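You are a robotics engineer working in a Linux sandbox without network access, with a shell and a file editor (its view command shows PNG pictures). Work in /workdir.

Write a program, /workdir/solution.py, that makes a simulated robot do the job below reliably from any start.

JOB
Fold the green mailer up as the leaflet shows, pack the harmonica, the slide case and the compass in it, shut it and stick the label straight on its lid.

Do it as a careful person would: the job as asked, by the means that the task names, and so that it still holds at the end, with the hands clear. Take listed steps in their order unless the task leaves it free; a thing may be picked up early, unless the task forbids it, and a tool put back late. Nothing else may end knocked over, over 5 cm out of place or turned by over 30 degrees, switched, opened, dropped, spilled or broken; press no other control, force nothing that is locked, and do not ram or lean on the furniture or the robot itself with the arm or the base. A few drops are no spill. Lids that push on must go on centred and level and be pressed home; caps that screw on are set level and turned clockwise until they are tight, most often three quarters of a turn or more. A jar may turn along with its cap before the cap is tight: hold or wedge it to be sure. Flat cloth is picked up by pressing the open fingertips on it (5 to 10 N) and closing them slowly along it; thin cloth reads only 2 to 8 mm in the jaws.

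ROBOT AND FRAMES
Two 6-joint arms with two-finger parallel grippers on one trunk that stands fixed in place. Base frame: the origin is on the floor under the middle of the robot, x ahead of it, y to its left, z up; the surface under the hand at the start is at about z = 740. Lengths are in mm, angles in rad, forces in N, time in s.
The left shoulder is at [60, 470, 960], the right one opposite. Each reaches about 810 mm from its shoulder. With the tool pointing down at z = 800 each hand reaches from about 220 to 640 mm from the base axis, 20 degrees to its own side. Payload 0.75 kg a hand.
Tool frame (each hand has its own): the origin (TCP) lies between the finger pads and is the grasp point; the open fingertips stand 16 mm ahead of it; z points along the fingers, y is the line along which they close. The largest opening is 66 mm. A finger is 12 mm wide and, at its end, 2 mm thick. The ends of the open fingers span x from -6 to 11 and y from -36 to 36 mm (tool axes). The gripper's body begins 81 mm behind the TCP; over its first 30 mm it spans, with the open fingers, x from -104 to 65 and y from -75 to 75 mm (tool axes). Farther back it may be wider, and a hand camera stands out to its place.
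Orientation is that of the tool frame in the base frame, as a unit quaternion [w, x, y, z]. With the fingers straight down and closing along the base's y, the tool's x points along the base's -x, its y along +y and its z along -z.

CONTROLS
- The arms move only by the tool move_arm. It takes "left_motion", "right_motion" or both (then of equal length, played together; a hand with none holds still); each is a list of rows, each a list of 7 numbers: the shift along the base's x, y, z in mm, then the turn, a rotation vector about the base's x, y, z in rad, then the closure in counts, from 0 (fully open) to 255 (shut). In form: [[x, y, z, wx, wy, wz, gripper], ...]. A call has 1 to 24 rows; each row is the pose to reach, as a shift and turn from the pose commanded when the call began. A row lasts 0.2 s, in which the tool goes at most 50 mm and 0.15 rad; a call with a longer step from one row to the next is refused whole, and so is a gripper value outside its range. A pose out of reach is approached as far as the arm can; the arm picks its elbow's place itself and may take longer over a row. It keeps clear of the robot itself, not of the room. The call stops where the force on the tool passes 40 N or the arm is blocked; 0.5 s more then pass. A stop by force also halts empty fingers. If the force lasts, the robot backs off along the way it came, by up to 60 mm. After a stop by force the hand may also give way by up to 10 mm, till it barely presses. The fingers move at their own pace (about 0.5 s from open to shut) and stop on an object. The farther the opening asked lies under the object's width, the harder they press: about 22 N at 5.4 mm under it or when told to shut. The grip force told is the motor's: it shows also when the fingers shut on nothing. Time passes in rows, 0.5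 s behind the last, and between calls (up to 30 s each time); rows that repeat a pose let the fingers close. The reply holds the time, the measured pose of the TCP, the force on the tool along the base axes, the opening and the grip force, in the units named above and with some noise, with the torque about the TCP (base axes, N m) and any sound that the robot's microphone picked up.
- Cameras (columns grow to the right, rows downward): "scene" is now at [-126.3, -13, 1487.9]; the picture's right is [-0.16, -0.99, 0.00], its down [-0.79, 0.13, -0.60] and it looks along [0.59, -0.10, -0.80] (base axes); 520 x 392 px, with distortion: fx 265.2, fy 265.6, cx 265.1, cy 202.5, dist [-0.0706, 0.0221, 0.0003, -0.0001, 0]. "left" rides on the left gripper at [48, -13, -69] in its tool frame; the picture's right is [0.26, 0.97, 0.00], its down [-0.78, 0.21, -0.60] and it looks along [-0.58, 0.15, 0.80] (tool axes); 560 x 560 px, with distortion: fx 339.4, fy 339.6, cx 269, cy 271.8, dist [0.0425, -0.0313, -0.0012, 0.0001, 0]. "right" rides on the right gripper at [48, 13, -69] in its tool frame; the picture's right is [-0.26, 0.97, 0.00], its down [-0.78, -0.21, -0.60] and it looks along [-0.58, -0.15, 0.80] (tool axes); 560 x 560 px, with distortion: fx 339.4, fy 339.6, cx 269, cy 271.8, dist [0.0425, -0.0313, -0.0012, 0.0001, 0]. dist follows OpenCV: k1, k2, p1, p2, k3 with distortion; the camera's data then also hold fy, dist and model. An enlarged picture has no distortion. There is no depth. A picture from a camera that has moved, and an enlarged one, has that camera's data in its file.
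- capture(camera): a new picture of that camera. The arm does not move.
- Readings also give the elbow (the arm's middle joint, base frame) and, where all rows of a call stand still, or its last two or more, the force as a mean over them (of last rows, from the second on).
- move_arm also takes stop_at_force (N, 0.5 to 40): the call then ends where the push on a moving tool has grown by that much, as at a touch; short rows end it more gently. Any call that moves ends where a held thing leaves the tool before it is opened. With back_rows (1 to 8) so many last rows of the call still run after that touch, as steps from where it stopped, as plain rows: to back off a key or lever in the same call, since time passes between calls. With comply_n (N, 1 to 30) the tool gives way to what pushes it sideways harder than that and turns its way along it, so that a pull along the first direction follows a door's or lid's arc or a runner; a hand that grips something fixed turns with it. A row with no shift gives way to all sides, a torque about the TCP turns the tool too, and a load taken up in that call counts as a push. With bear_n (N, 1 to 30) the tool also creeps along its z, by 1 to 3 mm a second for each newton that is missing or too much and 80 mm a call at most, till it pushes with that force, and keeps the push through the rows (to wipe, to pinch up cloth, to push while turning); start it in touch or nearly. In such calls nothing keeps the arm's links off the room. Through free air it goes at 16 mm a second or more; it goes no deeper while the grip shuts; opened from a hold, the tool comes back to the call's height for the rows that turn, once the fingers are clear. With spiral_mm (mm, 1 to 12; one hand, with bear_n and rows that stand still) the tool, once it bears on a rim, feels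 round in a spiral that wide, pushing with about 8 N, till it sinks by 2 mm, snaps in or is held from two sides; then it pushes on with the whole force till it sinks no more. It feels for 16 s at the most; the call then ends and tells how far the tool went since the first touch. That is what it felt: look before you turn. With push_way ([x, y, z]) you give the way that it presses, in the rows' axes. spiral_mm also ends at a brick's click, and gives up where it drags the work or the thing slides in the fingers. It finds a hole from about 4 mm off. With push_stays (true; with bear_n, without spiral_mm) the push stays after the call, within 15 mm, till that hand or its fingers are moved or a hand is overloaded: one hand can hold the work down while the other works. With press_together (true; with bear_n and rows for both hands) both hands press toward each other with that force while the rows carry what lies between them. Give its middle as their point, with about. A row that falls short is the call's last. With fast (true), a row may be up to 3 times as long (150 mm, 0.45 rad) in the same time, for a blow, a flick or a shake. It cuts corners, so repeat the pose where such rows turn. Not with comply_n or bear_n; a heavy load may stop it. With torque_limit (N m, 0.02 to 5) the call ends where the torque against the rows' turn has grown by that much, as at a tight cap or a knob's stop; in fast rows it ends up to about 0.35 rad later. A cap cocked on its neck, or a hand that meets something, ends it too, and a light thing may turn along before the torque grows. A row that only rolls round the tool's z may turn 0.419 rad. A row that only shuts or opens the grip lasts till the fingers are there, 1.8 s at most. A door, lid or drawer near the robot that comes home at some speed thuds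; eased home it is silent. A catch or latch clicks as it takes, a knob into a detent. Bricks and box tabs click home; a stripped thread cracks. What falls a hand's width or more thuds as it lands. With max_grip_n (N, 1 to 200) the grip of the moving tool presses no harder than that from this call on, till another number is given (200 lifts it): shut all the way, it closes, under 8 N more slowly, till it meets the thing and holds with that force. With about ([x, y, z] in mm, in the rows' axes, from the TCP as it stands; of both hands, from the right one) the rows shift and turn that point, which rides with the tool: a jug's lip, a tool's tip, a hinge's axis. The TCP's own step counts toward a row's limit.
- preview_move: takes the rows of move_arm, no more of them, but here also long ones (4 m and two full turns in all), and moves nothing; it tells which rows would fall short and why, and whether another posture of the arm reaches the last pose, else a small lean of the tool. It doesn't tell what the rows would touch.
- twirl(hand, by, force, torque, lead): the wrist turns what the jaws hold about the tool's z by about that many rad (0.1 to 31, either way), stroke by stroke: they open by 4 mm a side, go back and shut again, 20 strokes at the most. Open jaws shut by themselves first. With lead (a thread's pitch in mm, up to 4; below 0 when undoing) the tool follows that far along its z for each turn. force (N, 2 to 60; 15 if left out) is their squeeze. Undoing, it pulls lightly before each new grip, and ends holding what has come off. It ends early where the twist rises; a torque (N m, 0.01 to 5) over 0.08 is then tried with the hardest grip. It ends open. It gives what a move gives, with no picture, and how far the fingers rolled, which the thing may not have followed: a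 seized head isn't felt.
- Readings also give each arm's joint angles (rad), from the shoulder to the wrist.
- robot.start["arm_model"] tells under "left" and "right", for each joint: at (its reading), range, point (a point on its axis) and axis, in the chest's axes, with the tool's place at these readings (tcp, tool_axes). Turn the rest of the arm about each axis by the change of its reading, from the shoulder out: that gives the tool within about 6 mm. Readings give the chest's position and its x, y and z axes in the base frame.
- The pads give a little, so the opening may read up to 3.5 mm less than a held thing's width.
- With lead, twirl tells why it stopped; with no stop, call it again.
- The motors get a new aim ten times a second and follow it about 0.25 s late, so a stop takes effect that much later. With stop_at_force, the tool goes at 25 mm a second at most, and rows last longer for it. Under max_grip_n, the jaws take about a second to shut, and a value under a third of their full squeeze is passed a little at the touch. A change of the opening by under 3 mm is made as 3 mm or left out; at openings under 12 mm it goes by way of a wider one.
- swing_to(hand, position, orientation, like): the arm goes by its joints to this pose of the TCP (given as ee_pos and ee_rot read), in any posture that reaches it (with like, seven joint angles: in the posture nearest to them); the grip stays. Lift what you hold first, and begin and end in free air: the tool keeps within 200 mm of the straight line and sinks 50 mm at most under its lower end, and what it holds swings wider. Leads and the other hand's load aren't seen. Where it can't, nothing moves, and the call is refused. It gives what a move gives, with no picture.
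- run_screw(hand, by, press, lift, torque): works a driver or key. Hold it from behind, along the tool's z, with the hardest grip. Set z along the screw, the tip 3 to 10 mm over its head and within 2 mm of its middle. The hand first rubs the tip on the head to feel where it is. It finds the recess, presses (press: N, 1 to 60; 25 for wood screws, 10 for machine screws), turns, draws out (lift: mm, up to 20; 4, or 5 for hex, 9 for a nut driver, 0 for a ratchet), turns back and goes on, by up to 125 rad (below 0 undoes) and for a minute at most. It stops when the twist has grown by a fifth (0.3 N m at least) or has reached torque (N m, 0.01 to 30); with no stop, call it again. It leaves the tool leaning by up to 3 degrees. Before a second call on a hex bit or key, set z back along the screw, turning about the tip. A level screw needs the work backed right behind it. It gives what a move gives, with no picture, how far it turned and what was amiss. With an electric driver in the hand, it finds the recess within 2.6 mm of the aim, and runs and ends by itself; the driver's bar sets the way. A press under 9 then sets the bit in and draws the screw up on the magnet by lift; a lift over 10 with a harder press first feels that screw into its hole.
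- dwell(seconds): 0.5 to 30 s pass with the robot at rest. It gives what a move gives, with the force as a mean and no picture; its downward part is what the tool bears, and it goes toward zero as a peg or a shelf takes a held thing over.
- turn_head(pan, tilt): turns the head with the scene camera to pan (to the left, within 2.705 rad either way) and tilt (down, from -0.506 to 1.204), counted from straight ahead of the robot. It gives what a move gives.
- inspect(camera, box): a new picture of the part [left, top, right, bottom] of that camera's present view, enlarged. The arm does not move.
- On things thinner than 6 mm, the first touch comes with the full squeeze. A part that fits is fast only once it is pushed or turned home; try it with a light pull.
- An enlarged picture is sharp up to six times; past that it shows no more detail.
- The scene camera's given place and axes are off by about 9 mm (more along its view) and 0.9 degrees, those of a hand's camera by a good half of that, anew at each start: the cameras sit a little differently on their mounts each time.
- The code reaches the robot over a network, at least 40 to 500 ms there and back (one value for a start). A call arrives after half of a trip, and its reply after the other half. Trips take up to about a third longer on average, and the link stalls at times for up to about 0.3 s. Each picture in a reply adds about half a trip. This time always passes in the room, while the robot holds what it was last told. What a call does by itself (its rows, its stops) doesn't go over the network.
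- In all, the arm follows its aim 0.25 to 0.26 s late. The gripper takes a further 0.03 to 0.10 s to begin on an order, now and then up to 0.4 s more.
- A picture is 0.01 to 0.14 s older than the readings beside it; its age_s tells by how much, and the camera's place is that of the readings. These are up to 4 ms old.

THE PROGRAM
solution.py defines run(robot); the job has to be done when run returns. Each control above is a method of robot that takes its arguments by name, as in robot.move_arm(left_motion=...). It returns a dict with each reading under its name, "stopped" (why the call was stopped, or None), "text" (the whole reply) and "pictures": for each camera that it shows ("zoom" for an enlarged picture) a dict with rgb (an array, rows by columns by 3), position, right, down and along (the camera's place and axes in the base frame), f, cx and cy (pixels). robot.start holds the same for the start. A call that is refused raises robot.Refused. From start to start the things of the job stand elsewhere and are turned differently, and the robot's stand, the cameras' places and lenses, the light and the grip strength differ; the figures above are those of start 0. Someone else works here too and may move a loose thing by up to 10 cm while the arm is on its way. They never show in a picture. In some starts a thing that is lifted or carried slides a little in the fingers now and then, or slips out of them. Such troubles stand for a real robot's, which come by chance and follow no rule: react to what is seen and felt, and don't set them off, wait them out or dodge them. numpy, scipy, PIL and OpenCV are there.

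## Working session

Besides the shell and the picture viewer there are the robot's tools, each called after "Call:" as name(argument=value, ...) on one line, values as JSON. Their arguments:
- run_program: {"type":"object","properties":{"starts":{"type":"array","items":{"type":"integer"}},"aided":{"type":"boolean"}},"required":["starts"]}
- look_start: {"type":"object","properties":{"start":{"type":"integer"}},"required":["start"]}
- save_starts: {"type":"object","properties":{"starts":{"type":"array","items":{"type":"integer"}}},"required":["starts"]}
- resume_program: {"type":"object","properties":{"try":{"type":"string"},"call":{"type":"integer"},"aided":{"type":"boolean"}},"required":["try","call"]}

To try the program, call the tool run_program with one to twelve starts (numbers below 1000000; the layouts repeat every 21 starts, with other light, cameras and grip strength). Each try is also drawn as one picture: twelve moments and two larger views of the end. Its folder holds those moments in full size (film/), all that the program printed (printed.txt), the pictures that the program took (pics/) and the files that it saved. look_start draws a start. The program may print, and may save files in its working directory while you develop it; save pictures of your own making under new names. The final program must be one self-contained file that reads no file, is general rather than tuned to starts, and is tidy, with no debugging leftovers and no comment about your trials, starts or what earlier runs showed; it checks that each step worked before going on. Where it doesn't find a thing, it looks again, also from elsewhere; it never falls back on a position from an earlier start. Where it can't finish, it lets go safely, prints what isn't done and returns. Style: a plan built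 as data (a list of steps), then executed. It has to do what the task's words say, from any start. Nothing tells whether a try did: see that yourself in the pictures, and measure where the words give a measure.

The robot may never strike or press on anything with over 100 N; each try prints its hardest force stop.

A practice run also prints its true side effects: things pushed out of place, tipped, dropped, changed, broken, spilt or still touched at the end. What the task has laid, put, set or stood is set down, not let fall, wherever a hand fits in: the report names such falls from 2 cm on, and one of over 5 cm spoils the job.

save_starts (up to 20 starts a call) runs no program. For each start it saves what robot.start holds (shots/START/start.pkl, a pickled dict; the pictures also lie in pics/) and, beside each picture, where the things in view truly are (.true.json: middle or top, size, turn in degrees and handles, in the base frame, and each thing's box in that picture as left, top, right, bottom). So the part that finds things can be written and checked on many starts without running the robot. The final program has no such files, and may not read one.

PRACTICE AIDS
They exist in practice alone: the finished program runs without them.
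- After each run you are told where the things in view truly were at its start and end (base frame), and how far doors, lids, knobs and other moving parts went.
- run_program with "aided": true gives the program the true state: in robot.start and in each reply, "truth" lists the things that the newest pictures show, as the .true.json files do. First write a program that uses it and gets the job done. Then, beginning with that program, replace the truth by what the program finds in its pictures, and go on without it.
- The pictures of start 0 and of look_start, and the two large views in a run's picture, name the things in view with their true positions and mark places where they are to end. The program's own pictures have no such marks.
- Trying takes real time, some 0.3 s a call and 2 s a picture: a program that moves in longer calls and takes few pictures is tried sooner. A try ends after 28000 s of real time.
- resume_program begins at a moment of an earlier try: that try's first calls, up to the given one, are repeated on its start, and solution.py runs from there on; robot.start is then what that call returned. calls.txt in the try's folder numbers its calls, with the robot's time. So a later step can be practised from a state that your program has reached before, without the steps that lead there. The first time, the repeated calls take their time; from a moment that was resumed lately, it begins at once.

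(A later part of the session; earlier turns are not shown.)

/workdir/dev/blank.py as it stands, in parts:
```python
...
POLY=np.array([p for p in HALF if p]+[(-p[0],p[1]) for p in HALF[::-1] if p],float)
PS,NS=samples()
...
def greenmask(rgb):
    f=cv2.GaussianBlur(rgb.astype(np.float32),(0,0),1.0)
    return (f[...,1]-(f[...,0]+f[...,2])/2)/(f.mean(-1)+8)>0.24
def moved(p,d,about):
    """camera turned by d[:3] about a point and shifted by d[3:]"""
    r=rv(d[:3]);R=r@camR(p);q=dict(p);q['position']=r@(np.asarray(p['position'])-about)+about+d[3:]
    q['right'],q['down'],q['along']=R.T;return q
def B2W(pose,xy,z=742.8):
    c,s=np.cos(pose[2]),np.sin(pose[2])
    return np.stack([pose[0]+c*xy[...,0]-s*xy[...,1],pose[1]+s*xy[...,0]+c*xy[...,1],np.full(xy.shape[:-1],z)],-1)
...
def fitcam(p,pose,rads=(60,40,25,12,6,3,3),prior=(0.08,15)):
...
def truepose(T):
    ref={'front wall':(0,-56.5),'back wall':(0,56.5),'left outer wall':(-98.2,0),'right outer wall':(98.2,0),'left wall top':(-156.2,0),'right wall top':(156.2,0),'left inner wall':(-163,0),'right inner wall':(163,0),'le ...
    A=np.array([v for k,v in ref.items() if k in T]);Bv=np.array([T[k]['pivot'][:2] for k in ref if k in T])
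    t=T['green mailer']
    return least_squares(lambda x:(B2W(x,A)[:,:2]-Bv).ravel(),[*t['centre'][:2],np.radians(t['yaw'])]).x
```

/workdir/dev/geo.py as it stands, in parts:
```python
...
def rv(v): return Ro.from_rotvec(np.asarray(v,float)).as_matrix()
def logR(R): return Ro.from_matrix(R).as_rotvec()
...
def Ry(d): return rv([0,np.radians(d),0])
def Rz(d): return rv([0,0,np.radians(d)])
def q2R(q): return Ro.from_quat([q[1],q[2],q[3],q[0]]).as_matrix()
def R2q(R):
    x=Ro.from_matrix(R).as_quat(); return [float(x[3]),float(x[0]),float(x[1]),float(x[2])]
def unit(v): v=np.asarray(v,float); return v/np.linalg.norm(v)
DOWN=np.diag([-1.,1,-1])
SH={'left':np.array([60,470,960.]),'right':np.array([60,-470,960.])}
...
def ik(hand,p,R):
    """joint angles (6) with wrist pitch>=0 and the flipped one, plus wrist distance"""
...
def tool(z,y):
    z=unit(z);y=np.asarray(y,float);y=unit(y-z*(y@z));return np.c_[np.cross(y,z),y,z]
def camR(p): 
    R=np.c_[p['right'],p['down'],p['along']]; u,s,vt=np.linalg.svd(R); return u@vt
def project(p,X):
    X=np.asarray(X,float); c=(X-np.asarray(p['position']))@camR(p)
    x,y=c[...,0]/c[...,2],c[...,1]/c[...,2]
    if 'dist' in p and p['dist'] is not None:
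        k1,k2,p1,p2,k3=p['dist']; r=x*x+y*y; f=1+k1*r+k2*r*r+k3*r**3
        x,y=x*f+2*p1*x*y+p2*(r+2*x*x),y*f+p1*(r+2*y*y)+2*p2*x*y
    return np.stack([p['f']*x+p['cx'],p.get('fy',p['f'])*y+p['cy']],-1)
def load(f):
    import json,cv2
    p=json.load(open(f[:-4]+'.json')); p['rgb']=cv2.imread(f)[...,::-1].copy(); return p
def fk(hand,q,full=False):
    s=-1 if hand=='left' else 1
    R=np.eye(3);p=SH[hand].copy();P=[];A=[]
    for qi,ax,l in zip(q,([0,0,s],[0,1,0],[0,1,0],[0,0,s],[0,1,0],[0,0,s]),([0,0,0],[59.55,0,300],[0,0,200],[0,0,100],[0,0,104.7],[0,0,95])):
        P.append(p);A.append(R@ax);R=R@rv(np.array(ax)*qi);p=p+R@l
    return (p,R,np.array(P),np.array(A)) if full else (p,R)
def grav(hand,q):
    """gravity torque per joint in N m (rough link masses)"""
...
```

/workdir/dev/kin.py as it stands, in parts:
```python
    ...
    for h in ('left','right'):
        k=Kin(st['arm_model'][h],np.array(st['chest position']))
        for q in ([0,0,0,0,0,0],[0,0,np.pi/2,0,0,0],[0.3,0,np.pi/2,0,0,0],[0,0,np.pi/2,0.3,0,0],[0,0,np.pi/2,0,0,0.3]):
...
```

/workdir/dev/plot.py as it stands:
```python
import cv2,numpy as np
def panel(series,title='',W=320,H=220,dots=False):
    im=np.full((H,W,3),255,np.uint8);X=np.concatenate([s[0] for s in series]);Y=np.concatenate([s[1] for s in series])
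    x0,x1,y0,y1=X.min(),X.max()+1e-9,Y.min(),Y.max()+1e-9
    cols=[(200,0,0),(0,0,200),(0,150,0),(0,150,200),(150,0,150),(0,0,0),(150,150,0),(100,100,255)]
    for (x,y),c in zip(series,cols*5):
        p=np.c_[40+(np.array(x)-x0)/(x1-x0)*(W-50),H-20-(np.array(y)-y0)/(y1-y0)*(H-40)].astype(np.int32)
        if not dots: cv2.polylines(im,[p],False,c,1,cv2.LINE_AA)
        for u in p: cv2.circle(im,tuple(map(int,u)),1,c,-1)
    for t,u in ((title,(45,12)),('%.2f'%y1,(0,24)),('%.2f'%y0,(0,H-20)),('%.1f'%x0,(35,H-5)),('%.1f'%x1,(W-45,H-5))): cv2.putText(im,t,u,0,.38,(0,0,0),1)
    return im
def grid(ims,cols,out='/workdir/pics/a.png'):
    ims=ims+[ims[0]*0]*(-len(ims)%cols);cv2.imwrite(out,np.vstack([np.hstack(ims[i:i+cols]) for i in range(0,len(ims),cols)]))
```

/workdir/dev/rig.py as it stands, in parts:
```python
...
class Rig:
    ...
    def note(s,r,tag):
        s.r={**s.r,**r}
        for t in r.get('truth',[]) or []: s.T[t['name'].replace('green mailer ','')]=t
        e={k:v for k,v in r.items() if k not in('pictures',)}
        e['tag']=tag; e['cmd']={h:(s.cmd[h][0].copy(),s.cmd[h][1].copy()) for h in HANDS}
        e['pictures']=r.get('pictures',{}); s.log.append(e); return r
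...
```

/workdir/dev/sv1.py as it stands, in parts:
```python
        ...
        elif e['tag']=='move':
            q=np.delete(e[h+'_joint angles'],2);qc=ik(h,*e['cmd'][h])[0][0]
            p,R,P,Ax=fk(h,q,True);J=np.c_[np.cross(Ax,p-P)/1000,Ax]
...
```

View /workdir/pics/a.png

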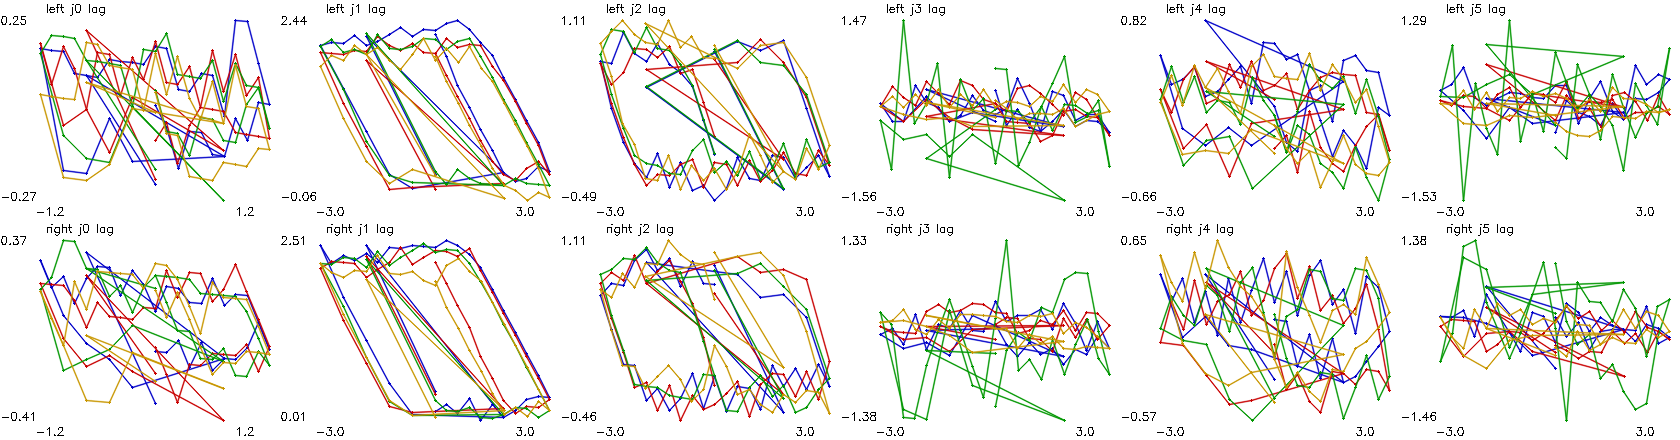

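```bash
cd /workdir
cat > dev/core.py <<'EOF'
from geo import *
from blank import *
import pickle,os,glob
HANDS=('left','right'); SIDE={'left':1,'right':-1}
TIP=np.array([2.5,0,16.])
TABLE=740.
np.set_printoptions(precision=1,suppress=True,linewidth=200)
def lagmodel(h,q,s):
    g=grav(h,q)
    mid=np.array([0,.07+.145*g[1],.1*g[2],0,.05,0]); half=np.array([.13,.145*g[1]-.09,.55,.15,.25,.2])
    return np.radians(mid-half*s)
def ik1(h,p,R,near=None):
    q,d=ik(h,p,R)
    if q is None: raise ValueError('%s out of reach %s %.0f'%(h,p,d))
    if near is None: return q[0]
    return min(q,key=lambda a:np.abs(a-near).sum())
class Rig:
    def __init__(s,robot):
        s.robot=robot; s.log=[]; s.r=dict(robot.start); s.T={}
        s.off={h:np.zeros(6) for h in HANDS}; s.mount={h:np.zeros(6) for h in HANDS}
        s.cmd={h:s.read(h) for h in HANDS}
        s.qd={h:s.q(h) for h in HANDS}; s.dir={h:np.zeros(6) for h in HANDS}; s.trim={h:np.zeros(6) for h in HANDS}
        s.goal={h:s.tip(h) for h in HANDS}
        s.grip={h:int(round(255*(1-min(66,s.r[h+'_width'])/66))) for h in HANDS}
        s.n=0; s.note(robot.start,'start'); s.n=0
    # --- dev
    def note(s,r,tag):
        s.r={**s.r,**r}; s.n+=1
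        for t in r.get('truth',[]) or []: s.T[t['name'].replace('green mailer ','')]={**t,'n':s.n}
        e={k:v for k,v in s.r.items() if k not in('arm_model',)}
        e['tag']=tag; e['cmd']=dict(s.cmd); e['goal']=dict(s.goal); e['n']=s.n; e['tip']={h:s.tip(h) for h in HANDS}
        e['pictures']=r.get('pictures',{}); s.log.append(e)
        if tag=='move' or tag=='swing':
            extra=[l for l in r['text'].split('\n') if not l.startswith(('time','left_','right_','chest','head','left joints','right joints'))]
            if extra: print('  [%d]'%s.n,' | '.join(extra)[:250])
        return r
    def save(s): pickle.dump(s.log,open('log.pkl','wb'))
    def mark(s,name):
        st={k:v for k,v in s.__dict__.items() if k not in('robot','log')}
        st['r']={k:v for k,v in s.r.items() if k!='pictures'}
        pickle.dump(st,open('state_%s.pkl'%name,'wb')); print('MARK',name,'call',s.n)
    def restore(s,path):
        s.__dict__.update(pickle.load(open(path,'rb')))
    def angles(s):
        ab={'front wall':'F','back wall':'B','left front ear':'lfe','right front ear':'rfe','left back ear':'lbe','right back ear':'rbe','left outer wall':'lo','left wall top':'lt','left inner wall':'li','right outer wall':'ro','right wall top':'rt','right inner wall':'ri','lid':'L','left lid wing':'lw','right lid wing':'rw'}
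        t=s.T['green mailer']
        return 'box %d,%d,%d,%d/%d '%(*t['centre'],t['yaw'],t['tilt'])+' '.join('%s=%d%s'%(ab.get(k,k),t['now'],'' if t['n']==s.n else '?') for k,t in s.T.items() if 'now' in t and abs(t['now'])>=1)
    # --- readings
    def read(s,h): return np.array(s.r[h+'_ee_pos']),q2R(s.r[h+'_ee_rot'])
    def q(s,h): return np.delete(s.r[h+'_joint angles'],2)
    def true(s,h):
        q=s.q(h);p0,R0=fk(h,q);p1,R1=fk(h,q+s.off[h]);p,R=s.read(h)
        return p+p1-p0,R1
    def tip(s,h):
        p,R=s.true(h); return p+R@TIP,R
    def err(s,h): return s.tip(h)[0]-s.goal[h][0]
    # --- motion
    def swing(s,h,p,R):
        p=np.array(p,float); q=ik1(h,p-R@TIP,R)-s.off[h]; d=np.sign(q-s.q(h))
        pc,Rc=fk(h,q-lagmodel(h,q,d))
        r=s.robot.swing_to(hand=h,position=[float(x) for x in pc],orientation=R2q(Rc),like=[float(x) for x in np.insert(q,2,0)])
        s.cmd[h]=(pc,Rc); s.qd[h]=q; s.dir[h]=d; s.goal[h]=(p,R); s.trim[h]=np.zeros(6); return s.note(r,'swing')
    def send(s,C,**kw):
        """C: hand -> list of commanded (p,R,grip)"""
        out={h:[] for h in C}; last={h:s.cmd[h] for h in C}
        for k in range(len(next(iter(C.values())))):
            m=max(max(np.linalg.norm(C[h][k][0]-last[h][0])/46,np.linalg.norm(logR(C[h][k][1]@last[h][1].T))/.125) for h in C); m=max(1,int(np.ceil(m)))
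            for h in C:
                p,R,gr=C[h][k];p0,R0=last[h];d=logR(R@R0.T)
                out[h]+=[(p0+(p-p0)*t,rv(d*t)@R0,gr) for t in np.arange(1,m+1)/m]; last[h]=(p,R)
        n=len(next(iter(out.values())));k=0
        while k<n:
            m=min(24,n-k)
            while any(np.linalg.norm(logR(w[1]@s.cmd[h][1].T))>1.3 for h in out for w in out[h][k:k+m]): m-=1
            a={h+'_motion':[[*map(float,w[0]-s.cmd[h][0]),*map(float,logR(w[1]@s.cmd[h][1].T)),int(w[2])] for w in P[k:k+m]] for h,P in out.items()}
            r=s.robot.move_arm(**a,**kw)
            for h,P in out.items(): s.cmd[h]=P[k+m-1][:2]; s.grip[h]=P[k+m-1][2]
            s.note(r,'move'); k+=m
            if r['stopped']: print('STOP',r['stopped']); break
        return r
    def follow(s,paths,**kw):
        """paths: hand -> list of true tip poses (p,R[,grip]), one a row"""
        C={}
        for h,P in paths.items():
            C[h]=[]; gr=s.grip[h]
            for w in P:
                q=ik1(h,w[0]-w[1]@TIP,w[1],s.qd[h])-s.off[h]
                s.dir[h]=np.clip(s.dir[h]+(q-s.qd[h])/np.radians(.08),-1,1); s.qd[h]=q; s.trim[h]*=.9
                if len(w)>2: gr=w[2]
                C[h].append((*fk(h,q-lagmodel(h,q,s.dir[h])+s.trim[h]),gr))
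            s.goal[h]=(np.array(P[-1][0],float),P[-1][1])
        return s.send(C,**kw)
    def go(s,goals,v=30,w=0.11,hold=0,**kw):
        """goals: hand -> list of waypoints (p,R[,grip]); straight legs"""
        goals={h:(g if isinstance(g,list) else [g]) for h,g in goals.items()}
        P={h:[] for h in goals}; cur={h:(*s.goal[h],s.grip[h]) for h in goals}
        for k in range(max(len(g) for g in goals.values())):
            G={h:g[min(k,len(g)-1)] for h,g in goals.items()}
            G={h:(np.array(g[0],float),g[1],g[2] if len(g)>2 else cur[h][2]) for h,g in G.items()}
            n=max(1,*[int(np.ceil(max(np.linalg.norm(G[h][0]-cur[h][0])/v,np.linalg.norm(logR(G[h][1]@cur[h][1].T))/w)-1e-6)) for h in G])
            for h,g in G.items():
                p0,R0,g0=cur[h]; d=logR(g[1]@R0.T)
                P[h]+=[(p0+(g[0]-p0)*t,rv(d*t)@R0,int(round(g0+(g[2]-g0)*t))) for t in np.arange(1,n+1)/n]; cur[h]=g
        for h in P: P[h]+=[P[h][-1]]*hold
        return s.follow(P,**kw)
    def settle(s,hands,tol=1.0,tries=3):
        for _ in range(tries):
            C={}
            for h in hands:
                e=s.err(h)
                if np.linalg.norm(e)<tol: continue
                p,R,P,A=fk(h,s.q(h),True);J=np.cross(A,p+R@TIP-P).T[:,:3]
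                dq=np.zeros(6);dq[:3]=-np.linalg.solve(J.T@J+np.eye(3)*400,J.T@e)
                for j in range(3):
                    if abs(dq[j])*np.linalg.norm(J[:,j])<tol*.4: continue
                    new=np.sign(dq[j])
                    qc=s.q(h)[j]+dq[j]-lagmodel(h,s.qd[h],np.full(6,new))[j]
                    old=s.qd[h][j]-lagmodel(h,s.qd[h],s.dir[h])[j]+s.trim[h][j]
                    if s.dir[h][j]*new>.9: qc=old+dq[j]
                    s.dir[h][j]=new; s.trim[h][j]=qc-s.qd[h][j]+lagmodel(h,s.qd[h],s.dir[h])[j]
                C[h]=[(*fk(h,s.qd[h]-lagmodel(h,s.qd[h],s.dir[h])+s.trim[h]),s.grip[h])]
            if not C: break
            s.send(C)
    # --- cameras
    def cap(s,c): return s.fix(c,s.note(s.robot.capture(camera=c),'cap '+c)['pictures'][c])
    def zoom(s,c,box): return s.fix(c,s.note(s.robot.inspect(camera=c,box=[int(b) for b in box]),'zoom '+c)['pictures']['zoom'])
    def fix(s,c,p):
        if c=='scene': q=moved(p,s.scene_d,np.asarray(p['position'])) if hasattr(s,'scene_d') else p
        else: q=handcam(c,s.q(c),p,np.r_[s.off[c],s.mount[c]])
        s.log[-1]['cam']={k:v for k,v in q.items() if k!='rgb'}
        return q
    def look(s,X,half=170):
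        u=project(s.scene0,X);r=half*s.scene0['f']/np.linalg.norm(X-s.scene0['position'])
        return s.zoom('scene',[u[0]-r,u[1]-r*.75,u[0]+r,u[1]+r*.75])
def handcam(h,q,p,x):
    p0,R0=fk(h,q);p1,R1=fk(h,q+x[:6]);Rc=R0.T@camR(p);pc=R0.T@(p['position']-p0)
    o=dict(p);o['position']=p1+R1@(pc+x[9:12]);o['right'],o['down'],o['along']=(R1@rv(x[6:9])@Rc).T;return o
def find_blank(p):
    """coarse pose of the flat blank from a picture"""
    S=3.;gx,gy=np.meshgrid(np.arange(100,760,S),np.arange(-420,420,S),indexing='ij')
    u=project(p,np.stack([gx,gy,np.full(gx.shape,TABLE+3)],-1)).astype(np.float32)
    m=cv2.remap(greenmask(p['rgb']).astype(np.float32),u[...,0],u[...,1],cv2.INTER_LINEAR)
    best=(-1e9,)
    for yaw in np.radians(np.arange(-180,180,4)):
        k=np.zeros((201,201),np.float32);xy=B2W((0,0,yaw),POLY)[:,:2]/S+100
        cv2.fillPoly(k,[np.int32(xy[:,::-1].round())],1)
        sc=cv2.filter2D(m,-1,k,borderType=cv2.BORDER_CONSTANT);i=np.unravel_index(sc.argmax(),sc.shape)
        if sc[i]>best[0]: best=(sc[i],gx[i],gy[i],yaw,sc[i]/k.sum())
    return np.array(best[1:4]),best[4]
VIEWS=[(20,15,0,60,-80,330),(70,10,-50,0,-40,300),(80,35,40,60,-60,260),(45,0,70,40,-100,330),(90,25,-100,20,-120,260),(60,30,0,-20,-150,220),(30,20,-130,40,-120,300)]
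def calibrate(g):
    pose=g.box; data={h:[] for h in HANDS}
    for h in HANDS:
        sg=SIDE[h]
        for az,tilt,roll,ay,ax,dist in VIEWS:
            R=Rz(-sg*az)@Ry(-tilt)@Rz(sg*roll)@DOWN
            look=R@unit([-0.72,0.18*sg,0.66])*0+R@unit([-0.35,0.1*sg,0.93])
            aim=np.array([pose[0]+ay,pose[1]-sg*ax,TABLE]); p=aim-look*dist-R@[48,0,-69]+R@TIP
            p[0]=max(p[0],290)
            for k in range(30):
                q,d=ik(h,p-R@TIP,R)
                if q is not None and d<585: break
                p=p+unit((SH[h]-p)*[1,1,0])*10
            try: g.swing(h,p,R)
            except g.robot.Refused as e: print(e); continue
            raw=g.note(g.robot.capture(camera=h),'cap '+h)['pictures'][h]; c=g.fix(h,raw)
            f=fitcam(c,pose)
            if f is None or np.median(abs(f['res'][f['ok']]))>.6: print('bad view',h,az); continue
            ok=f['ok']&(abs(f['res'])<1.5)
            idx=np.nonzero(ok)[0]
            data[h].append((g.q(h),raw,PS[idx],f['tgt'][ok],f['n'][ok]))
            pose=solve_cal(g,data,pose)
        g.swing(h,[300,400*sg,1000],DOWN)
    g.box=pose
def solve_cal(g,data,pose):
    def res(x):
        r=[(x[:2]-g.box[:2])/20,[(x[2]-g.box[2])/.03]]
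        for i,h in enumerate(HANDS):
            y=x[3+12*i:15+12*i]
            r.append(y/np.r_[np.radians([.5,.5,.7,2.5,2.5,2.5]),[.008]*3,[3]*3])
            for q,raw,P,t,n in data[h]:
                e=((project(handcam(h,q,raw,y),B2W(x[:3],P))-t)*n).sum(1); r.append(e/1.0*np.sqrt(20/len(e)))
        return np.concatenate(r)
    x0=np.r_[pose,g.off['left'],g.mount['left'],g.off['right'],g.mount['right']]
    s=least_squares(res,x0,x_scale=np.r_[1,1,.003,([.003]*9+[1]*3)*2],max_nfev=8);x=s.x
    for i,h in enumerate(HANDS): g.off[h]=x[3+12*i:9+12*i];g.mount[h]=x[9+12*i:15+12*i]
    g.calcost=s.cost
    return x[:3]
def startup(g):
    g.swing('right',[300,-400,1000],DOWN); g.swing('left',[300,400,1000],DOWN)
    g.note(g.robot.turn_head(pan=0.0,tilt=0.95),'head')
    sc=g.cap('scene'); g.box,score=find_blank(sc); g.scene0={k:v for k,v in sc.items() if k!='rgb'}
    z=g.look(B2W(g.box,np.array([0,70.])),300)
    f=fitcam(z,g.box,prior=(.003,3)); 
    calibrate(g)
    f=fitcam(z,g.box,prior=(.02,10)); g.scene_d=f['d']; g.scene0=moved(g.scene0,f['d'],np.asarray(z['position']))
    tp=truepose(g.T)
    print('box',g.box[:2],np.degrees(g.box[2]).round(2),'true',tp[:2],np.degrees(tp[2]).round(2),'cost',round(g.calcost))
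    for h in HANDS: print(h,np.degrees(g.off[h]),np.degrees(g.mount[h][:3]),g.mount[h][3:])
def W(g,x,y,z=0):
    return B2W(g.box,np.array([x,y],float),TABLE+z)
def BR(g): return rv([0,0,g.box[2]])
def lean(g,h,az,tilt,yaxis):
    """tool whose body leans by tilt toward azimuth az (box frame, 0=+x, 90=+y); tool y nearest to azimuth yaxis"""
    a,t,y=np.radians([az,tilt,yaxis])
    z=-np.array([np.cos(a)*np.sin(t),np.sin(a)*np.sin(t),np.cos(t)])
    return BR(g)@tool(z,[np.cos(y),np.sin(y),0])
EOF
cat > solution.py <<'EOF'
import sys; sys.path.insert(0,'/workdir/dev')
from core import *
def run(robot):
    g=Rig(robot)
    try:
        startup(g); g.mark('cal')
        for h,x,az in (('left',-50,180),('right',50,0)):
            R=lean(g,h,az,10,180)
            g.swing(h,W(g,x,0,90),R); g.go({h:(W(g,x,0,20),R,255)}); print(g.err(h)); g.settle([h]); print(g.err(h))
            for z in (15,10,7,5,3,1,-1,-3,-6,-9,-12,-15,-9,-3,0,3,6,10):
                g.go({h:(W(g,x,0,z),R)}); print(z,(g.tip(h)[0]-W(g,x,0)),g.r[h+'_ft_force'])
            g.go({h:(W(g,x,0,100),R)}); g.swing(h,[300,400*SIDE[h],1000],DOWN)
    finally: g.save()
EOF
```

```text
(no output)
```

Call:
run_program(starts=[11], aided=true)

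```text
start 11: the program ran to its end; ended at 116 s after 81 calls; force stops 0; side effects: none; picture: runs/008_start11/film.png
truly, at the start (base frame, mm): green mailer middle [356.0, -4.0, 741.0], turned -90.0 degrees; harmonica middle [379.0, -297.0, 757.0], turned 5.0 degrees; green mailer inside top [360.0, -4.0, 743.0], turned -90.0 degrees; slide case middle [365.0, -468.0, 756.0], turned 6.0 degrees; compass middle [402.0, -382.0, 756.0], turned -18.0 degrees; label middle [367.0, 372.0, 815.0], turned -97.0 degrees; green mailer front wall middle [271.0, -4.0, 741.0], turned to 0.0 degrees (shut 90.0, open 0.0); green mailer left front ear middle [272.0, 116.0, 741.0], turned to -0.0 degrees (shut 90.0, open 0.0); green mailer left outer wall middle [357.0, 123.0, 741.0], turned to -0.0 degrees (shut 90.0, open 0.0); green mailer right front ear middle [271.0, -123.0, 741.0], turned to -0.0 degrees (shut 90.0, open 0.0); green mailer back wall middle [442.0, -5.0, 741.0], turned to -0.0 degrees (shut 90.0, open 0.0); green mailer right outer wall middle [355.0, -132.0, 741.0], turned to -0.0 degrees (shut 90.0, open 0.0); green mailer left wall top middle [357.0, 156.0, 741.0], turned to 0.0 degrees (shut 90.0, open 0.0); green mailer left back ear middle [441.0, 115.0, 741.0], turned to 0.0 degrees (shut 90.0, open 0.0); green mailer right wall top middle [355.0, -164.0, 741.0], turned to 0.0 degrees (shut 90.0, open 0.0); green mailer left inner wall middle [357.0, 187.0, 741.0], turned to 0.0 degrees (shut 90.0, open 0.0)
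truly, at the end (base frame, mm): green mailer middle [363.0, -6.0, 742.0], turned -90.0 degrees; harmonica middle [379.0, -297.0, 757.0], turned 5.0 degrees; green mailer inside top [367.0, -6.0, 743.0], turned -90.0 degrees; slide case middle [365.0, -468.0, 756.0], turned 6.0 degrees; compass middle [402.0, -382.0, 756.0], turned -18.0 degrees; label middle [367.0, 372.0, 815.0], turned -97.0 degrees; label feeder middle [412.0, 366.0, 777.0], turned -97.0 degrees; keepsake board middle [382.0, -382.0, 744.0], turned 2.0 degrees; green mailer right inner wall middle [362.0, -198.0, 742.0], turned to -0.0 degrees (shut 90.0, open 0.0); green mailer left inner wall middle [364.0, 185.0, 742.0], turned to 0.0 degrees (shut 90.0, open 0.0); green mailer right wall top middle [362.0, -166.0, 742.0], turned to 0.0 degrees (shut 90.0, open 0.0); green mailer left wall top middle [363.0, 154.0, 742.0], turned to 0.0 degrees (shut 90.0, open 0.0); green mailer right outer wall middle [362.0, -134.0, 742.0], turned to 0.0 degrees (shut 90.0, open 0.0); green mailer right front ear middle [278.0, -126.0, 742.0], turned to 0.0 degrees (shut 90.0, open 0.0); green mailer left outer wall middle [363.0, 121.0, 742.0], turned to 0.0 degrees (shut 90.0, open 0.0); green mailer left front ear middle [279.0, 114.0, 742.0], turned to 0.0 degrees (shut 90.0, open 0.0)
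truly, parts that move: green mailer front wall turns from 90 (shut) to 0 (open) degrees: 0 at the start, 0 to 0 on the way, 0 at the end; green mailer left front ear turns from 90 (shut) to 0 (open) degrees: -0 at the start, -0 to -0 on the way, 0 at the end; green mailer left outer wall turns from 90 (shut) to 0 (open) degrees: -0 at the start, -0 to -0 on the way, 0 at the end; green mailer right front ear turns from 90 (shut) to 0 (open) degrees: -0 at the start, -0 to -0 on the way, 0 at the end; green mailer back wall turns from 90 (shut) to 0 (open) degrees: -0 at the start, -0 to -0 on the way, -0 at the end; green mailer right outer wall turns from 90 (shut) to 0 (open) degrees: -0 at the start, -0 to -0 on the way, 0 at the end; green mailer left wall top turns from 90 (shut) to 0 (open) degrees: 0 at the start, 0 to 0 on the way, 0 at the end; green mailer left back ear turns from 90 (shut) to 0 (open) degrees: 0 at the start, 0 to 0 on the way, 0 at the end
box [353.3  -5.4] -90.45 true [355.8  -4.2] -90.37 cost 35
left [-0.  -0.1  0.1  0.7  0.1 -0.1] [ 0.1 -0.1  0. ] [-1.1 -1.7  1.3]
right [ 0.4 -0.1  0.4 -1.6  0.2  1.2] [ 0.4 -0.   0. ] [-1.7 -1.  -2.9]
MARK cal call 35
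[-1.   1.1 -2.5]
[-0.4 -0.6  0.3]
15 [-1.9  2.6 15.7] [-0.7, 0.6, 2.2]
10 [-2.9  4.9  8.4] [-2.0, 2.9, 2.3]
7 [-2.2  4.4  6.1] [-1.3, 1.6, 2.5]
5 [-2.5  4.9  3.9] [-4.0, 5.3, 4.5]
3 [-2.1  4.3  3.8] [-4.4, 5.1, 6.7]
1 [-1.2  3.4  3.8] [-4.9, 7.6, 8.7]
-1 [-0.9  2.9  3.8] [-6.1, 7.3, 9.7]
-3 [0.8 0.4 3.8] [-5.8, 7.7, 11.2]
-6 [ 2.7 -1.7  3.6] [-3.4, 5.8, 18.0]
-9 [ 4.1 -3.4  3.7] [-6.3, 8.5, 17.1]
-12 [ 5.4 -5.4  3.7] [-6.5, 9.5, 20.2]
-15 [ 6.7 -7.1  3.8] [-8.1, 10.2, 19.7]
-9 [ 6.4 -5.7  3.7] [4.5, -7.6, 1.9]
-3 [ 4.2 -1.8  4. ] [3.3, -4.8, -2.3]
0 [2.5 0.3 4.2] [5.2, -6.1, -2.7]
3 [1.3 1.8 3.9] [5.2, -6.1, -4.2]
6 [0.1 2.8 4.4] [3.5, -5.1, -4.5]
10 [0.  2.7 8. ] [3.9, -4.1, -4.1]
[-0.5 -0.  -0.7]
[-0.5 -0.  -0.7]
15 [-1.5 -1.3 12.4] [0.3, -0.6, 2.1]
10 [-1.4 -0.9  7.2] [-0.4, -0.3, 2.5]
7 [-1.3 -0.8  3.8] [-0.1, 0.9, 2.4]
5 [-1.  -0.3  3.7] [-0.3, 0.7, 3.8]
3 [-0.9 -0.2  3.5] [-2.3, -2.6, 9.3]
1 [-0.8 -0.2  3.5] [-2.7, -3.6, 11.0]
-1 [-0.7  0.1  3.4] [-2.5, -5.1, 13.4]
-3 [-0.4  0.4  3.3] [-4.8, -7.9, 14.4]
-6 [0.5 1.9 3.3] [-7.0, -7.1, 16.1]
-9 [1.9 3.5 3.3] [-6.1, -9.0, 21.0]
-12 [3.2 5.7 3.4] [-6.3, -9.3, 21.3]
-15 [4.8 8.3 3.5] [-7.6, -11.5, 22.4]
-9 [4.5 7.4 3.7] [4.9, 7.6, 0.6]
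-3 [1.7 3.4 3.6] [5.1, 6.9, -0.9]
0 [0.2 1.6 3.5] [5.2, 5.9, -2.9]
3 [-0.9 -0.1  3.9] [5.1, 6.9, -3.1]
6 [-0.9 -1.3  5. ] [4.1, 5.6, -4.1]
10 [-1.7 -2.3  8.3] [3.3, 4.0, -3.0]
```

```bash
cd /workdir; tail -3 runs/008_start11/calls.txt; sed -n 34,36p runs/008_start11/calls.txt; cat > solution.py <<'EOF'
import sys; sys.path.insert(0,'/workdir/dev')
from core import *
def run(robot):
    g=Rig(robot); g.restore('/workdir/runs/008_start11/state_cal.pkl')
    try:
        h='right'
        for az,tilt,ya in ((0,10,180),(-70,35,120)):
            R=lean(g,h,az,tilt,ya); P=W(g,170,-125)
            g.swing(h,P+[0,0,90],R); g.go({h:(P+[0,0,20],R,255)})
            g.go({h:(P+[0,0,-12],R)},v=8)
            for d in ([1,0,0],[0,1,0]):
                for k in (4,8,12,16,8,0,-8,-16,0): g.go({h:(P+[0,0,-12]+k*np.array(d),R)})
            g.go({h:(P+[0,0,100],R)})
    finally: g.save()
EOF
```

```text
79 112.6 s move_arm
80 114.1 s move_arm
81 116.1 s swing_to
34 58.0 s capture
35 61.4 s swing_to
36 63.5 s swing_to
```

Call:
resume_program(try="runs/008_start11", call=35, aided=true)

```text
start 11: the program ran to its end; ended at 114 s after 44 calls; force stops 0; side effects: none; picture: runs/009_start11/film.png
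truly, at the start (base frame, mm): green mailer middle [356.0, -4.0, 741.0], turned -90.0 degrees; harmonica middle [379.0, -297.0, 757.0], turned 5.0 degrees; green mailer inside top [360.0, -4.0, 743.0], turned -90.0 degrees; slide case middle [365.0, -468.0, 756.0], turned 6.0 degrees; compass middle [402.0, -382.0, 756.0], turned -18.0 degrees; label middle [367.0, 372.0, 815.0], turned -97.0 degrees; green mailer front wall middle [271.0, -4.0, 741.0], turned to 0.0 degrees (shut 90.0, open 0.0); green mailer left front ear middle [272.0, 116.0, 741.0], turned to -0.0 degrees (shut 90.0, open 0.0); green mailer left outer wall middle [357.0, 123.0, 741.0], turned to -0.0 degrees (shut 90.0, open 0.0); green mailer right front ear middle [271.0, -123.0, 741.0], turned to -0.0 degrees (shut 90.0, open 0.0); green mailer back wall middle [442.0, -5.0, 741.0], turned to -0.0 degrees (shut 90.0, open 0.0); green mailer right outer wall middle [355.0, -132.0, 741.0], turned to -0.0 degrees (shut 90.0, open 0.0); green mailer left wall top middle [357.0, 156.0, 741.0], turned to 0.0 degrees (shut 90.0, open 0.0); green mailer left back ear middle [441.0, 115.0, 741.0], turned to 0.0 degrees (shut 90.0, open 0.0); green mailer right wall top middle [355.0, -164.0, 741.0], turned to 0.0 degrees (shut 90.0, open 0.0); green mailer left inner wall middle [357.0, 187.0, 741.0], turned to 0.0 degrees (shut 90.0, open 0.0)
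truly, at the end (base frame, mm): green mailer middle [356.0, -4.0, 741.0], turned -90.0 degrees; harmonica middle [379.0, -297.0, 757.0], turned 5.0 degrees; green mailer inside top [360.0, -4.0, 743.0], turned -90.0 degrees; slide case middle [365.0, -468.0, 756.0], turned 6.0 degrees; compass middle [402.0, -382.0, 756.0], turned -18.0 degrees; label middle [367.0, 372.0, 815.0], turned -97.0 degrees; green mailer right front ear middle [271.0, -123.0, 741.0], turned to -0.0 degrees (shut 90.0, open 0.0); green mailer right inner wall middle [355.0, -196.0, 741.0], turned to 0.0 degrees (shut 90.0, open 0.0); green mailer right wall top middle [355.0, -164.0, 741.0], turned to 0.0 degrees (shut 90.0, open 0.0); green mailer right outer wall middle [355.0, -132.0, 741.0], turned to -0.0 degrees (shut 90.0, open 0.0); green mailer front wall middle [271.0, -4.0, 741.0], turned to 0.0 degrees (shut 90.0, open 0.0); green mailer right back ear middle [439.0, -125.0, 741.0], turned to 0.0 degrees (shut 90.0, open 0.0); label feeder middle [412.0, 366.0, 777.0], turned -97.0 degrees; keepsake board middle [382.0, -382.0, 744.0], turned 2.0 degrees; green mailer back wall middle [442.0, -5.0, 741.0], turned to -0.0 degrees (shut 90.0, open 0.0); green mailer right lid wing middle [526.0, -114.0, 741.0], turned to 0.0 degrees (shut 90.0, open 0.0)
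truly, parts that move: green mailer front wall turns from 90 (shut) to 0 (open) degrees: 0 at the start, 0 to 0 on the way, 0 at the end; green mailer left front ear turns from 90 (shut) to 0 (open) degrees: -0 at the start, -0 to -0 on the way, -0 at the end; green mailer left outer wall turns from 90 (shut) to 0 (open) degrees: -0 at the start, -0 to -0 on the way, -0 at the end; green mailer right front ear turns from 90 (shut) to 0 (open) degrees: -0 at the start, -0 to -0 on the way, -0 at the end; green mailer back wall turns from 90 (shut) to 0 (open) degrees: -0 at the start, -0 to -0 on the way, -0 at the end; green mailer right outer wall turns from 90 (shut) to 0 (open) degrees: -0 at the start, -0 to -0 on the way, -0 at the end; green mailer left wall top turns from 90 (shut) to 0 (open) degrees: 0 at the start, 0 to 0 on the way, 0 at the end; green mailer left back ear turns from 90 (shut) to 0 (open) degrees: 0 at the start, 0 to 0 on the way, 0 at the end
  [38] right hand out of reach, approached as far as the arm can: row 2 (row 2: the arm would meet the robot's body; short by 6.0 mm and 0.0 rad)
  [59] right hand out of reach, approached as far as the arm can: row 1 (row 1: the arm would meet the robot's body; short by 6.0 mm and 0.0 rad)
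  [60] right hand out of reach, approached as far as the arm can: row 1 (row 1: the arm would meet the robot's body; short by 7.0 mm and 0.0 rad)
  [68] right hand out of reach, approached as far as the arm can: row 1 (row 1: the arm would meet the robot's body; short by 8.0 mm and 0.0 rad)
  [79] right hand out of reach, approached as far as the arm can: row 2 (row 2: joint 6 at its end (1 is at the shoulder); short by 27.0 mm and 0.0 rad)
```

```bash
cd /workdir/dev; cat > sv2.py <<'EOF'
from geo import *
from plot import *
import pickle,sys
np.set_printoptions(precision=2,suppress=True,linewidth=200)
L=pickle.load(open('../runs/009_start11/log.pkl','rb'));ims=[];h='right';S=[]
for e in L:
    if e['tag']=='move':
        q=np.delete(e[h+'_joint angles'],2);qc=ik(h,*e['cmd'][h])[0][0]
        p,R,P,Ax=fk(h,q,True);J=np.c_[np.cross(Ax,p-P)/1000,Ax]
        S.append(np.r_[np.degrees(q-qc),J@np.r_[e[h+'_ft_force'],e[h+'_moment']],grav(h,q)])
        print(e['n'],(e['tip'][h][0]-e['goal'][h][0]).round(1),e['tip'][h][0].round(1),e[h+'_ft_force'],S[-1][:6].round(1))
S=np.array(S)
for j in range(6):
    ims.append(panel([(S[:21,j],S[:21,6+j]),(S[21:,j],S[21:,6+j])],f'j{j} tau vs lag',W=280,dots=True))
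grid(ims,6)
EOF
python3 sv2.py
```

```text
37 [-0.6 -1.2 -0.1] [ 226.4 -175.6  759.9] [0.4, 2.4, 2.9] [-0.2  0.1  0.   0.2 -0.1 -0.3]
38 [-1.4 -1.6 21.6] [ 225.6 -175.9  749.6] [0.6, -0.1, 2.7] [-0.1 -4.   1.  -2.6  4.   2.7]
39 [-4.3 -4.1 19.8] [ 226.7 -178.5  747.8] [-4.1, -4.2, 1.1] [ 0.3 -3.8  1.6 -2.6  3.5  3. ]
40 [-4.9 -3.6 20.1] [ 230.1 -178.   748.1] [-4.6, -4.6, 1.4] [ 0.4 -3.9  1.6 -2.6  3.7  3.3]
41 [-3.5 -4.3 19.2] [ 235.5 -178.7  747.2] [-4.0, -4.6, 1.8] [ 0.1 -3.6  1.4 -2.5  3.6  2.8]
42 [-4.3 -3.9 19.5] [ 238.7 -178.3  747.5] [-3.4, -4.1, 1.5] [ 0.3 -3.6  1.4 -2.3  3.5  3. ]
43 [-3.6 -6.2 18.2] [ 231.4 -180.6  746.2] [3.8, 3.8, -3.9] [-0.1 -1.9  0.3 -3.1  4.5  3. ]
44 [-3.6 -6.1 18.6] [ 223.4 -180.5  746.6] [2.4, 4.0, -3.0] [-0.2 -2.1  0.4 -3.   4.2  2.8]
45 [-4.4 -6.2 17.9] [ 214.7 -180.6  745.9] [3.9, 5.0, -3.9] [-0.1 -2.1  0.5 -3.   4.2  2.9]
46 [-4.1 -6.4 17.8] [ 206.9 -180.8  745.8] [3.0, 4.5, -4.5] [-0.1 -2.1  0.5 -2.9  4.2  3. ]
47 [-4.3 -6.5 20. ] [ 222.7 -180.9  748. ] [-2.9, -4.7, 2.0] [ 0.1 -4.1  2.1 -2.5  3.3  2.8]
48 [-2.9 -5.4 19.5] [ 224.2 -175.7  747.5] [-2.8, -5.1, 1.4] [-0.3 -3.9  1.8 -1.9  3.2  2.2]
49 [-2.2 -6.6 19.4] [ 224.8 -172.9  747.4] [-2.8, -4.6, 2.2] [-0.5 -3.9  1.9 -1.7  3.2  1.9]
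50 [-1.6 -5.8 19.4] [ 225.4 -168.2  747.4] [-2.7, -4.4, 0.8] [-0.5 -3.7  1.8 -1.7  3.3  1.8]
51 [-2.  -5.4 19.4] [ 225.  -163.8  747.4] [-2.6, -5.1, 0.6] [-0.4 -3.7  1.6 -1.8  3.3  2. ]
52 [-2.8 -5.2 18.4] [ 224.2 -171.6  746.4] [2.1, 5.2, -3.7] [-0.  -1.8  0.1 -2.8  4.6  2.7]
53 [-3.7 -6.1 19.5] [ 223.3 -180.5  747.5] [3.4, 5.1, -3.6] [ 0.1 -2.2  0.3 -3.1  4.6  3.4]
54 [-4.  -5.7 19. ] [ 223. -188.  747.] [2.5, 4.9, -3.0] [ 0.1 -2.2  0.3 -3.4  4.6  3.7]
55 [-4.7 -6.6 20.1] [ 222.3 -197.   748.1] [2.4, 4.9, -4.0] [ 0.1 -2.6  0.5 -3.7  4.8  4. ]
56 [-2.  -5.7 21. ] [ 225.  -180.1  749. ] [-2.9, -3.8, 0.2] [-0.5 -4.1  1.6 -2.6  3.9  2.5]
57 [-3.6 -4.7 18.5] [ 223.4 -179.1  858.5] [-1.0, -1.1, -4.3] [-0.1 -1.2 -0.1 -0.5  4.6  0.6]
59 [-1.4 -1.3 53.2] [ 225.7 -175.7  813.2] [0.4, 1.8, 1.9] [ -0.  -11.7   0.9  20.    1.9 -23. ]
60 [-1.3 -1.1 83.2] [ 225.7 -175.5  811.2] [0.1, 1.2, 2.6] [ -0.  -18.7   2.   30.3   0.4 -35.1]
61 [-3.6 -2.8 81.1] [ 227.5 -177.1  809.1] [-1.3, -1.7, 2.1] [  0.3 -18.6   2.1  31.2   0.4 -35.3]
62 [-3.8 -4.1 80.5] [ 231.2 -178.5  808.5] [-2.0, -1.1, 3.1] [  0.1 -18.5   2.3  31.7   0.1 -36. ]
63 [-4.4 -5.8 79.2] [ 234.6 -180.2  807.2] [-1.8, -3.5, 1.7] [  0.2 -18.4   2.5  32.1  -0.1 -36.5]
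64 [-4.1 -5.8 78.4] [ 238.9 -180.2  806.4] [-2.8, -4.3, 2.7] [  0.2 -18.2   2.5  32.3  -0.2 -36.4]
65 [-2.9 -7.6 77.4] [ 232.1 -182.   805.4] [1.3, 4.0, -2.4] [ -0.3 -17.2   1.3  31.4  -0.3 -36.4]
66 [-3.  -6.7 77.6] [ 224.  -181.1  805.6] [2.5, 6.0, -2.5] [ -0.3 -16.9   1.3  31.    0.1 -35.8]
67 [ 0.  -6.7 79.4] [ 219.1 -181.1  807.4] [3.3, 4.6, -3.7] [ -0.8 -17.2   1.2  30.    0.5 -35.7]
68 [ 7.6 -6.9 79.4] [ 218.7 -181.3  807.4] [3.1, 4.8, -2.9] [ -2.5 -17.2   1.   28.5   0.1 -35.8]
69 [ 5.5 -5.4 79.5] [ 232.5 -179.8  807.5] [-1.9, -4.6, 2.3] [ -1.9 -18.1   2.   30.3  -0.4 -36.3]
70 [ 5.4 -6.9 77.6] [ 232.4 -177.3  805.6] [-1.3, -4.9, 1.5] [ -2.2 -17.8   2.3  28.6  -0.4 -35. ]
71 [ 5.7 -5.2 77.4] [ 232.7 -171.6  805.4] [0.1, -4.8, 2.1] [ -2.3 -17.5   2.   28.   -0.3 -34.2]
72 [ 4.6 -4.9 77.3] [ 231.6 -167.3  805.3] [-0.5, -5.0, 0.8] [ -2.  -17.2   2.1  27.7   0.  -33.5]
73 [ 3.9 -5.4 77.2] [ 230.9 -163.8  805.2] [-1.2, -5.6, 2.2] [ -1.9 -17.1   2.2  27.1   0.2 -32.8]
74 [ 3.5 -3.6 77. ] [ 230.5 -170.   805. ] [1.2, 5.5, -4.4] [ -1.5 -15.8   0.4  29.9  -0.2 -36.3]
75 [ 4.5 -5.8 79.2] [ 231.5 -180.2  807.2] [0.1, 4.8, -4.0] [ -1.5 -16.9   0.9  30.6  -0.4 -36.9]
76 [ 4.8 -6.  78.8] [ 231.8 -188.4  806.8] [0.2, 5.2, -3.3] [ -1.5 -17.2   0.5  32.3  -0.7 -38.8]
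77 [ 5.1 -6.8 79.2] [ 232.1 -197.2  807.2] [0.3, 5.3, -2.5] [ -1.6 -18.    0.8  33.1  -1.4 -39.8]
78 [ 4.5 -6.8 78.7] [ 231.6 -181.2  806.7] [-0.1, -4.5, 2.0] [ -2.  -18.3   2.4  29.5  -0.5 -35.9]
79 [  3.1 -13.   -5.8] [ 230.1 -187.4  834.2] [0.2, -1.7, -4.8] [-2.   1.   2.3  0.9 -1.4 -2.9]
```

View /workdir/pics/a.png

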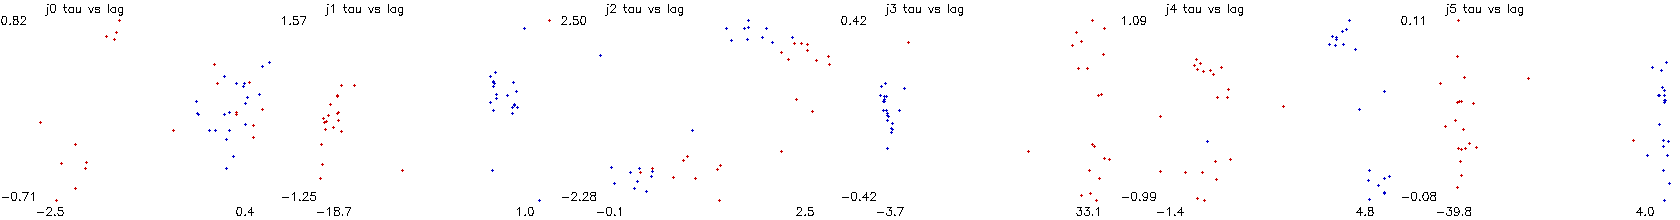

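```bash
cd /workdir
cat > solution.py <<'EOF'
import sys; sys.path.insert(0,'/workdir/dev')
from core import *
import re
def run(robot):
    g=Rig(robot); g.restore('/workdir/runs/008_start11/state_cal.pkl')
    out=[];rng=np.random.default_rng(0);h='right'
    g.swing(h,[330,-200,850],DOWN)
    p0,R0=g.cmd[h];k=0
    while k<90:
        R=Rz(rng.uniform(0,360));R=R@Ry(rng.uniform(0,50))@R.T@Rz(rng.uniform(-120,180))@DOWN
        y=rng.uniform(-250,-20);z=rng.uniform(756,830)
        Q=[ik(h,[x,y,z],R) for x in (350,250,180)]
        if any(q is None or d>595 or (q[0]<LO+.05).any() or (q[0]>HI-.05).any() for q,d in Q): continue
        k+=1
        xs=np.arange(350,120,-10)
        r=robot.preview_move(right_motion=[[*map(float,np.array([x,y,z])-p0),*map(float,logR(R@R0.T)),255] for x in xs])
        out.append((y,z,R,r['text']))
        if k<3: print(r['text'],r.keys())
    pickle.dump(out,open('prev.pkl','wb'))
EOF
```

```text
(no output)
```

Call:
resume_program(try="runs/008_start11", call=35)

```text
start 11: the program ran to its end; ended at 95 s after 91 calls; force stops 0; side effects: none; picture: runs/010_start11/film.png
truly, at the start (base frame, mm): green mailer middle [356.0, -4.0, 741.0], turned -90.0 degrees; harmonica middle [379.0, -297.0, 757.0], turned 5.0 degrees; green mailer inside top [360.0, -4.0, 743.0], turned -90.0 degrees; slide case middle [365.0, -468.0, 756.0], turned 6.0 degrees; compass middle [402.0, -382.0, 756.0], turned -18.0 degrees; label middle [367.0, 372.0, 815.0], turned -97.0 degrees; green mailer front wall middle [271.0, -4.0, 741.0], turned to 0.0 degrees (shut 90.0, open 0.0); green mailer left front ear middle [272.0, 116.0, 741.0], turned to -0.0 degrees (shut 90.0, open 0.0); green mailer left outer wall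 middle [357.0, 123.0, 741.0], turned to -0.0 degrees (shut 90.0, open 0.0); green mailer right front ear middle [271.0, -123.0, 741.0], turned to -0.0 degrees (shut 90.0, open 0.0); green mailer back wall middle [442.0, -5.0, 741.0], turned to -0.0 degrees (shut 90.0, open 0.0); green mailer right outer wall middle [355.0, -132.0, 741.0], turned to -0.0 degrees (shut 90.0, open 0.0); green mailer left wall top middle [357.0, 156.0, 741.0], turned to 0.0 degrees (shut 90.0, open 0.0); green mailer left back ear middle [441.0, 115.0, 741.0], turned to 0.0 degrees (shut 90.0, open 0.0); green mailer right wall top middle [355.0, -164.0, 741.0], turned to 0.0 degrees (shut 90.0, open 0.0); green mailer left inner wall middle [357.0, 187.0, 741.0], turned to 0.0 degrees (shut 90.0, open 0.0)
truly, at the end (base frame, mm): green mailer middle [356.0, -4.0, 741.0], turned -90.0 degrees; harmonica middle [379.0, -297.0, 757.0], turned 5.0 degrees; green mailer inside top [360.0, -4.0, 743.0], turned -90.0 degrees; slide case middle [365.0, -468.0, 756.0], turned 6.0 degrees; compass middle [402.0, -382.0, 756.0], turned -18.0 degrees; label middle [367.0, 372.0, 815.0], turned -97.0 degrees; green mailer right inner wall middle [355.0, -196.0, 741.0], turned to 0.0 degrees (shut 90.0, open 0.0); green mailer right wall top middle [355.0, -164.0, 741.0], turned to 0.0 degrees (shut 90.0, open 0.0); green mailer right outer wall middle [355.0, -132.0, 741.0], turned to -0.0 degrees (shut 90.0, open 0.0); green mailer right front ear middle [271.0, -123.0, 741.0], turned to -0.0 degrees (shut 90.0, open 0.0); green mailer right back ear middle [439.0, -125.0, 741.0], turned to 0.0 degrees (shut 90.0, open 0.0); keepsake board middle [382.0, -382.0, 744.0], turned 2.0 degrees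; green mailer front wall middle [271.0, -4.0, 741.0], turned to 0.0 degrees (shut 90.0, open 0.0); green mailer right lid wing middle [526.0, -114.0, 741.0], turned to 0.0 degrees (shut 90.0, open 0.0); green mailer back wall middle [442.0, -5.0, 741.0], turned to -0.0 degrees (shut 90.0, open 0.0); label feeder middle [412.0, 366.0, 777.0], turned -97.0 degrees
truly, parts that move: green mailer front wall turns from 90 (shut) to 0 (open) degrees: 0 at the start, 0 to 0 on the way, 0 at the end; green mailer left front ear turns from 90 (shut) to 0 (open) degrees: -0 at the start, -0 to -0 on the way, -0 at the end; green mailer left outer wall turns from 90 (shut) to 0 (open) degrees: -0 at the start, -0 to -0 on the way, -0 at the end; green mailer right front ear turns from 90 (shut) to 0 (open) degrees: -0 at the start, -0 to -0 on the way, -0 at the end; green mailer back wall turns from 90 (shut) to 0 (open) degrees: -0 at the start, -0 to -0 on the way, -0 at the end; green mailer right outer wall turns from 90 (shut) to 0 (open) degrees: -0 at the start, -0 to -0 on the way, -0 at the end; green mailer left wall top turns from 90 (shut) to 0 (open) degrees: 0 at the start, 0 to 0 on the way, 0 at the end; green mailer left back ear turns from 90 (shut) to 0 (open) degrees: 0 at the start, 0 to 0 on the way, 0 at the end
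right hand would fall short: row 15, 16, 17, 18, 19, 20, 21, 22, 23 (row 15: the arm would meet the robot's body; short by 7.0 mm and 0.0 rad; no clear posture reaches the last pose from here) dict_keys(['stopped', 'text', 'right hand would fall short', 'pictures'])
right hand would fall short: row 14, 15, 16, 17, 18, 19, 20, 21, 22, 23 (row 14: the arm would meet the robot's body; short by 6.0 mm and 0.0 rad; no clear posture reaches the last pose from here) dict_keys(['stopped', 'text', 'right hand would fall short', 'pictures'])
```

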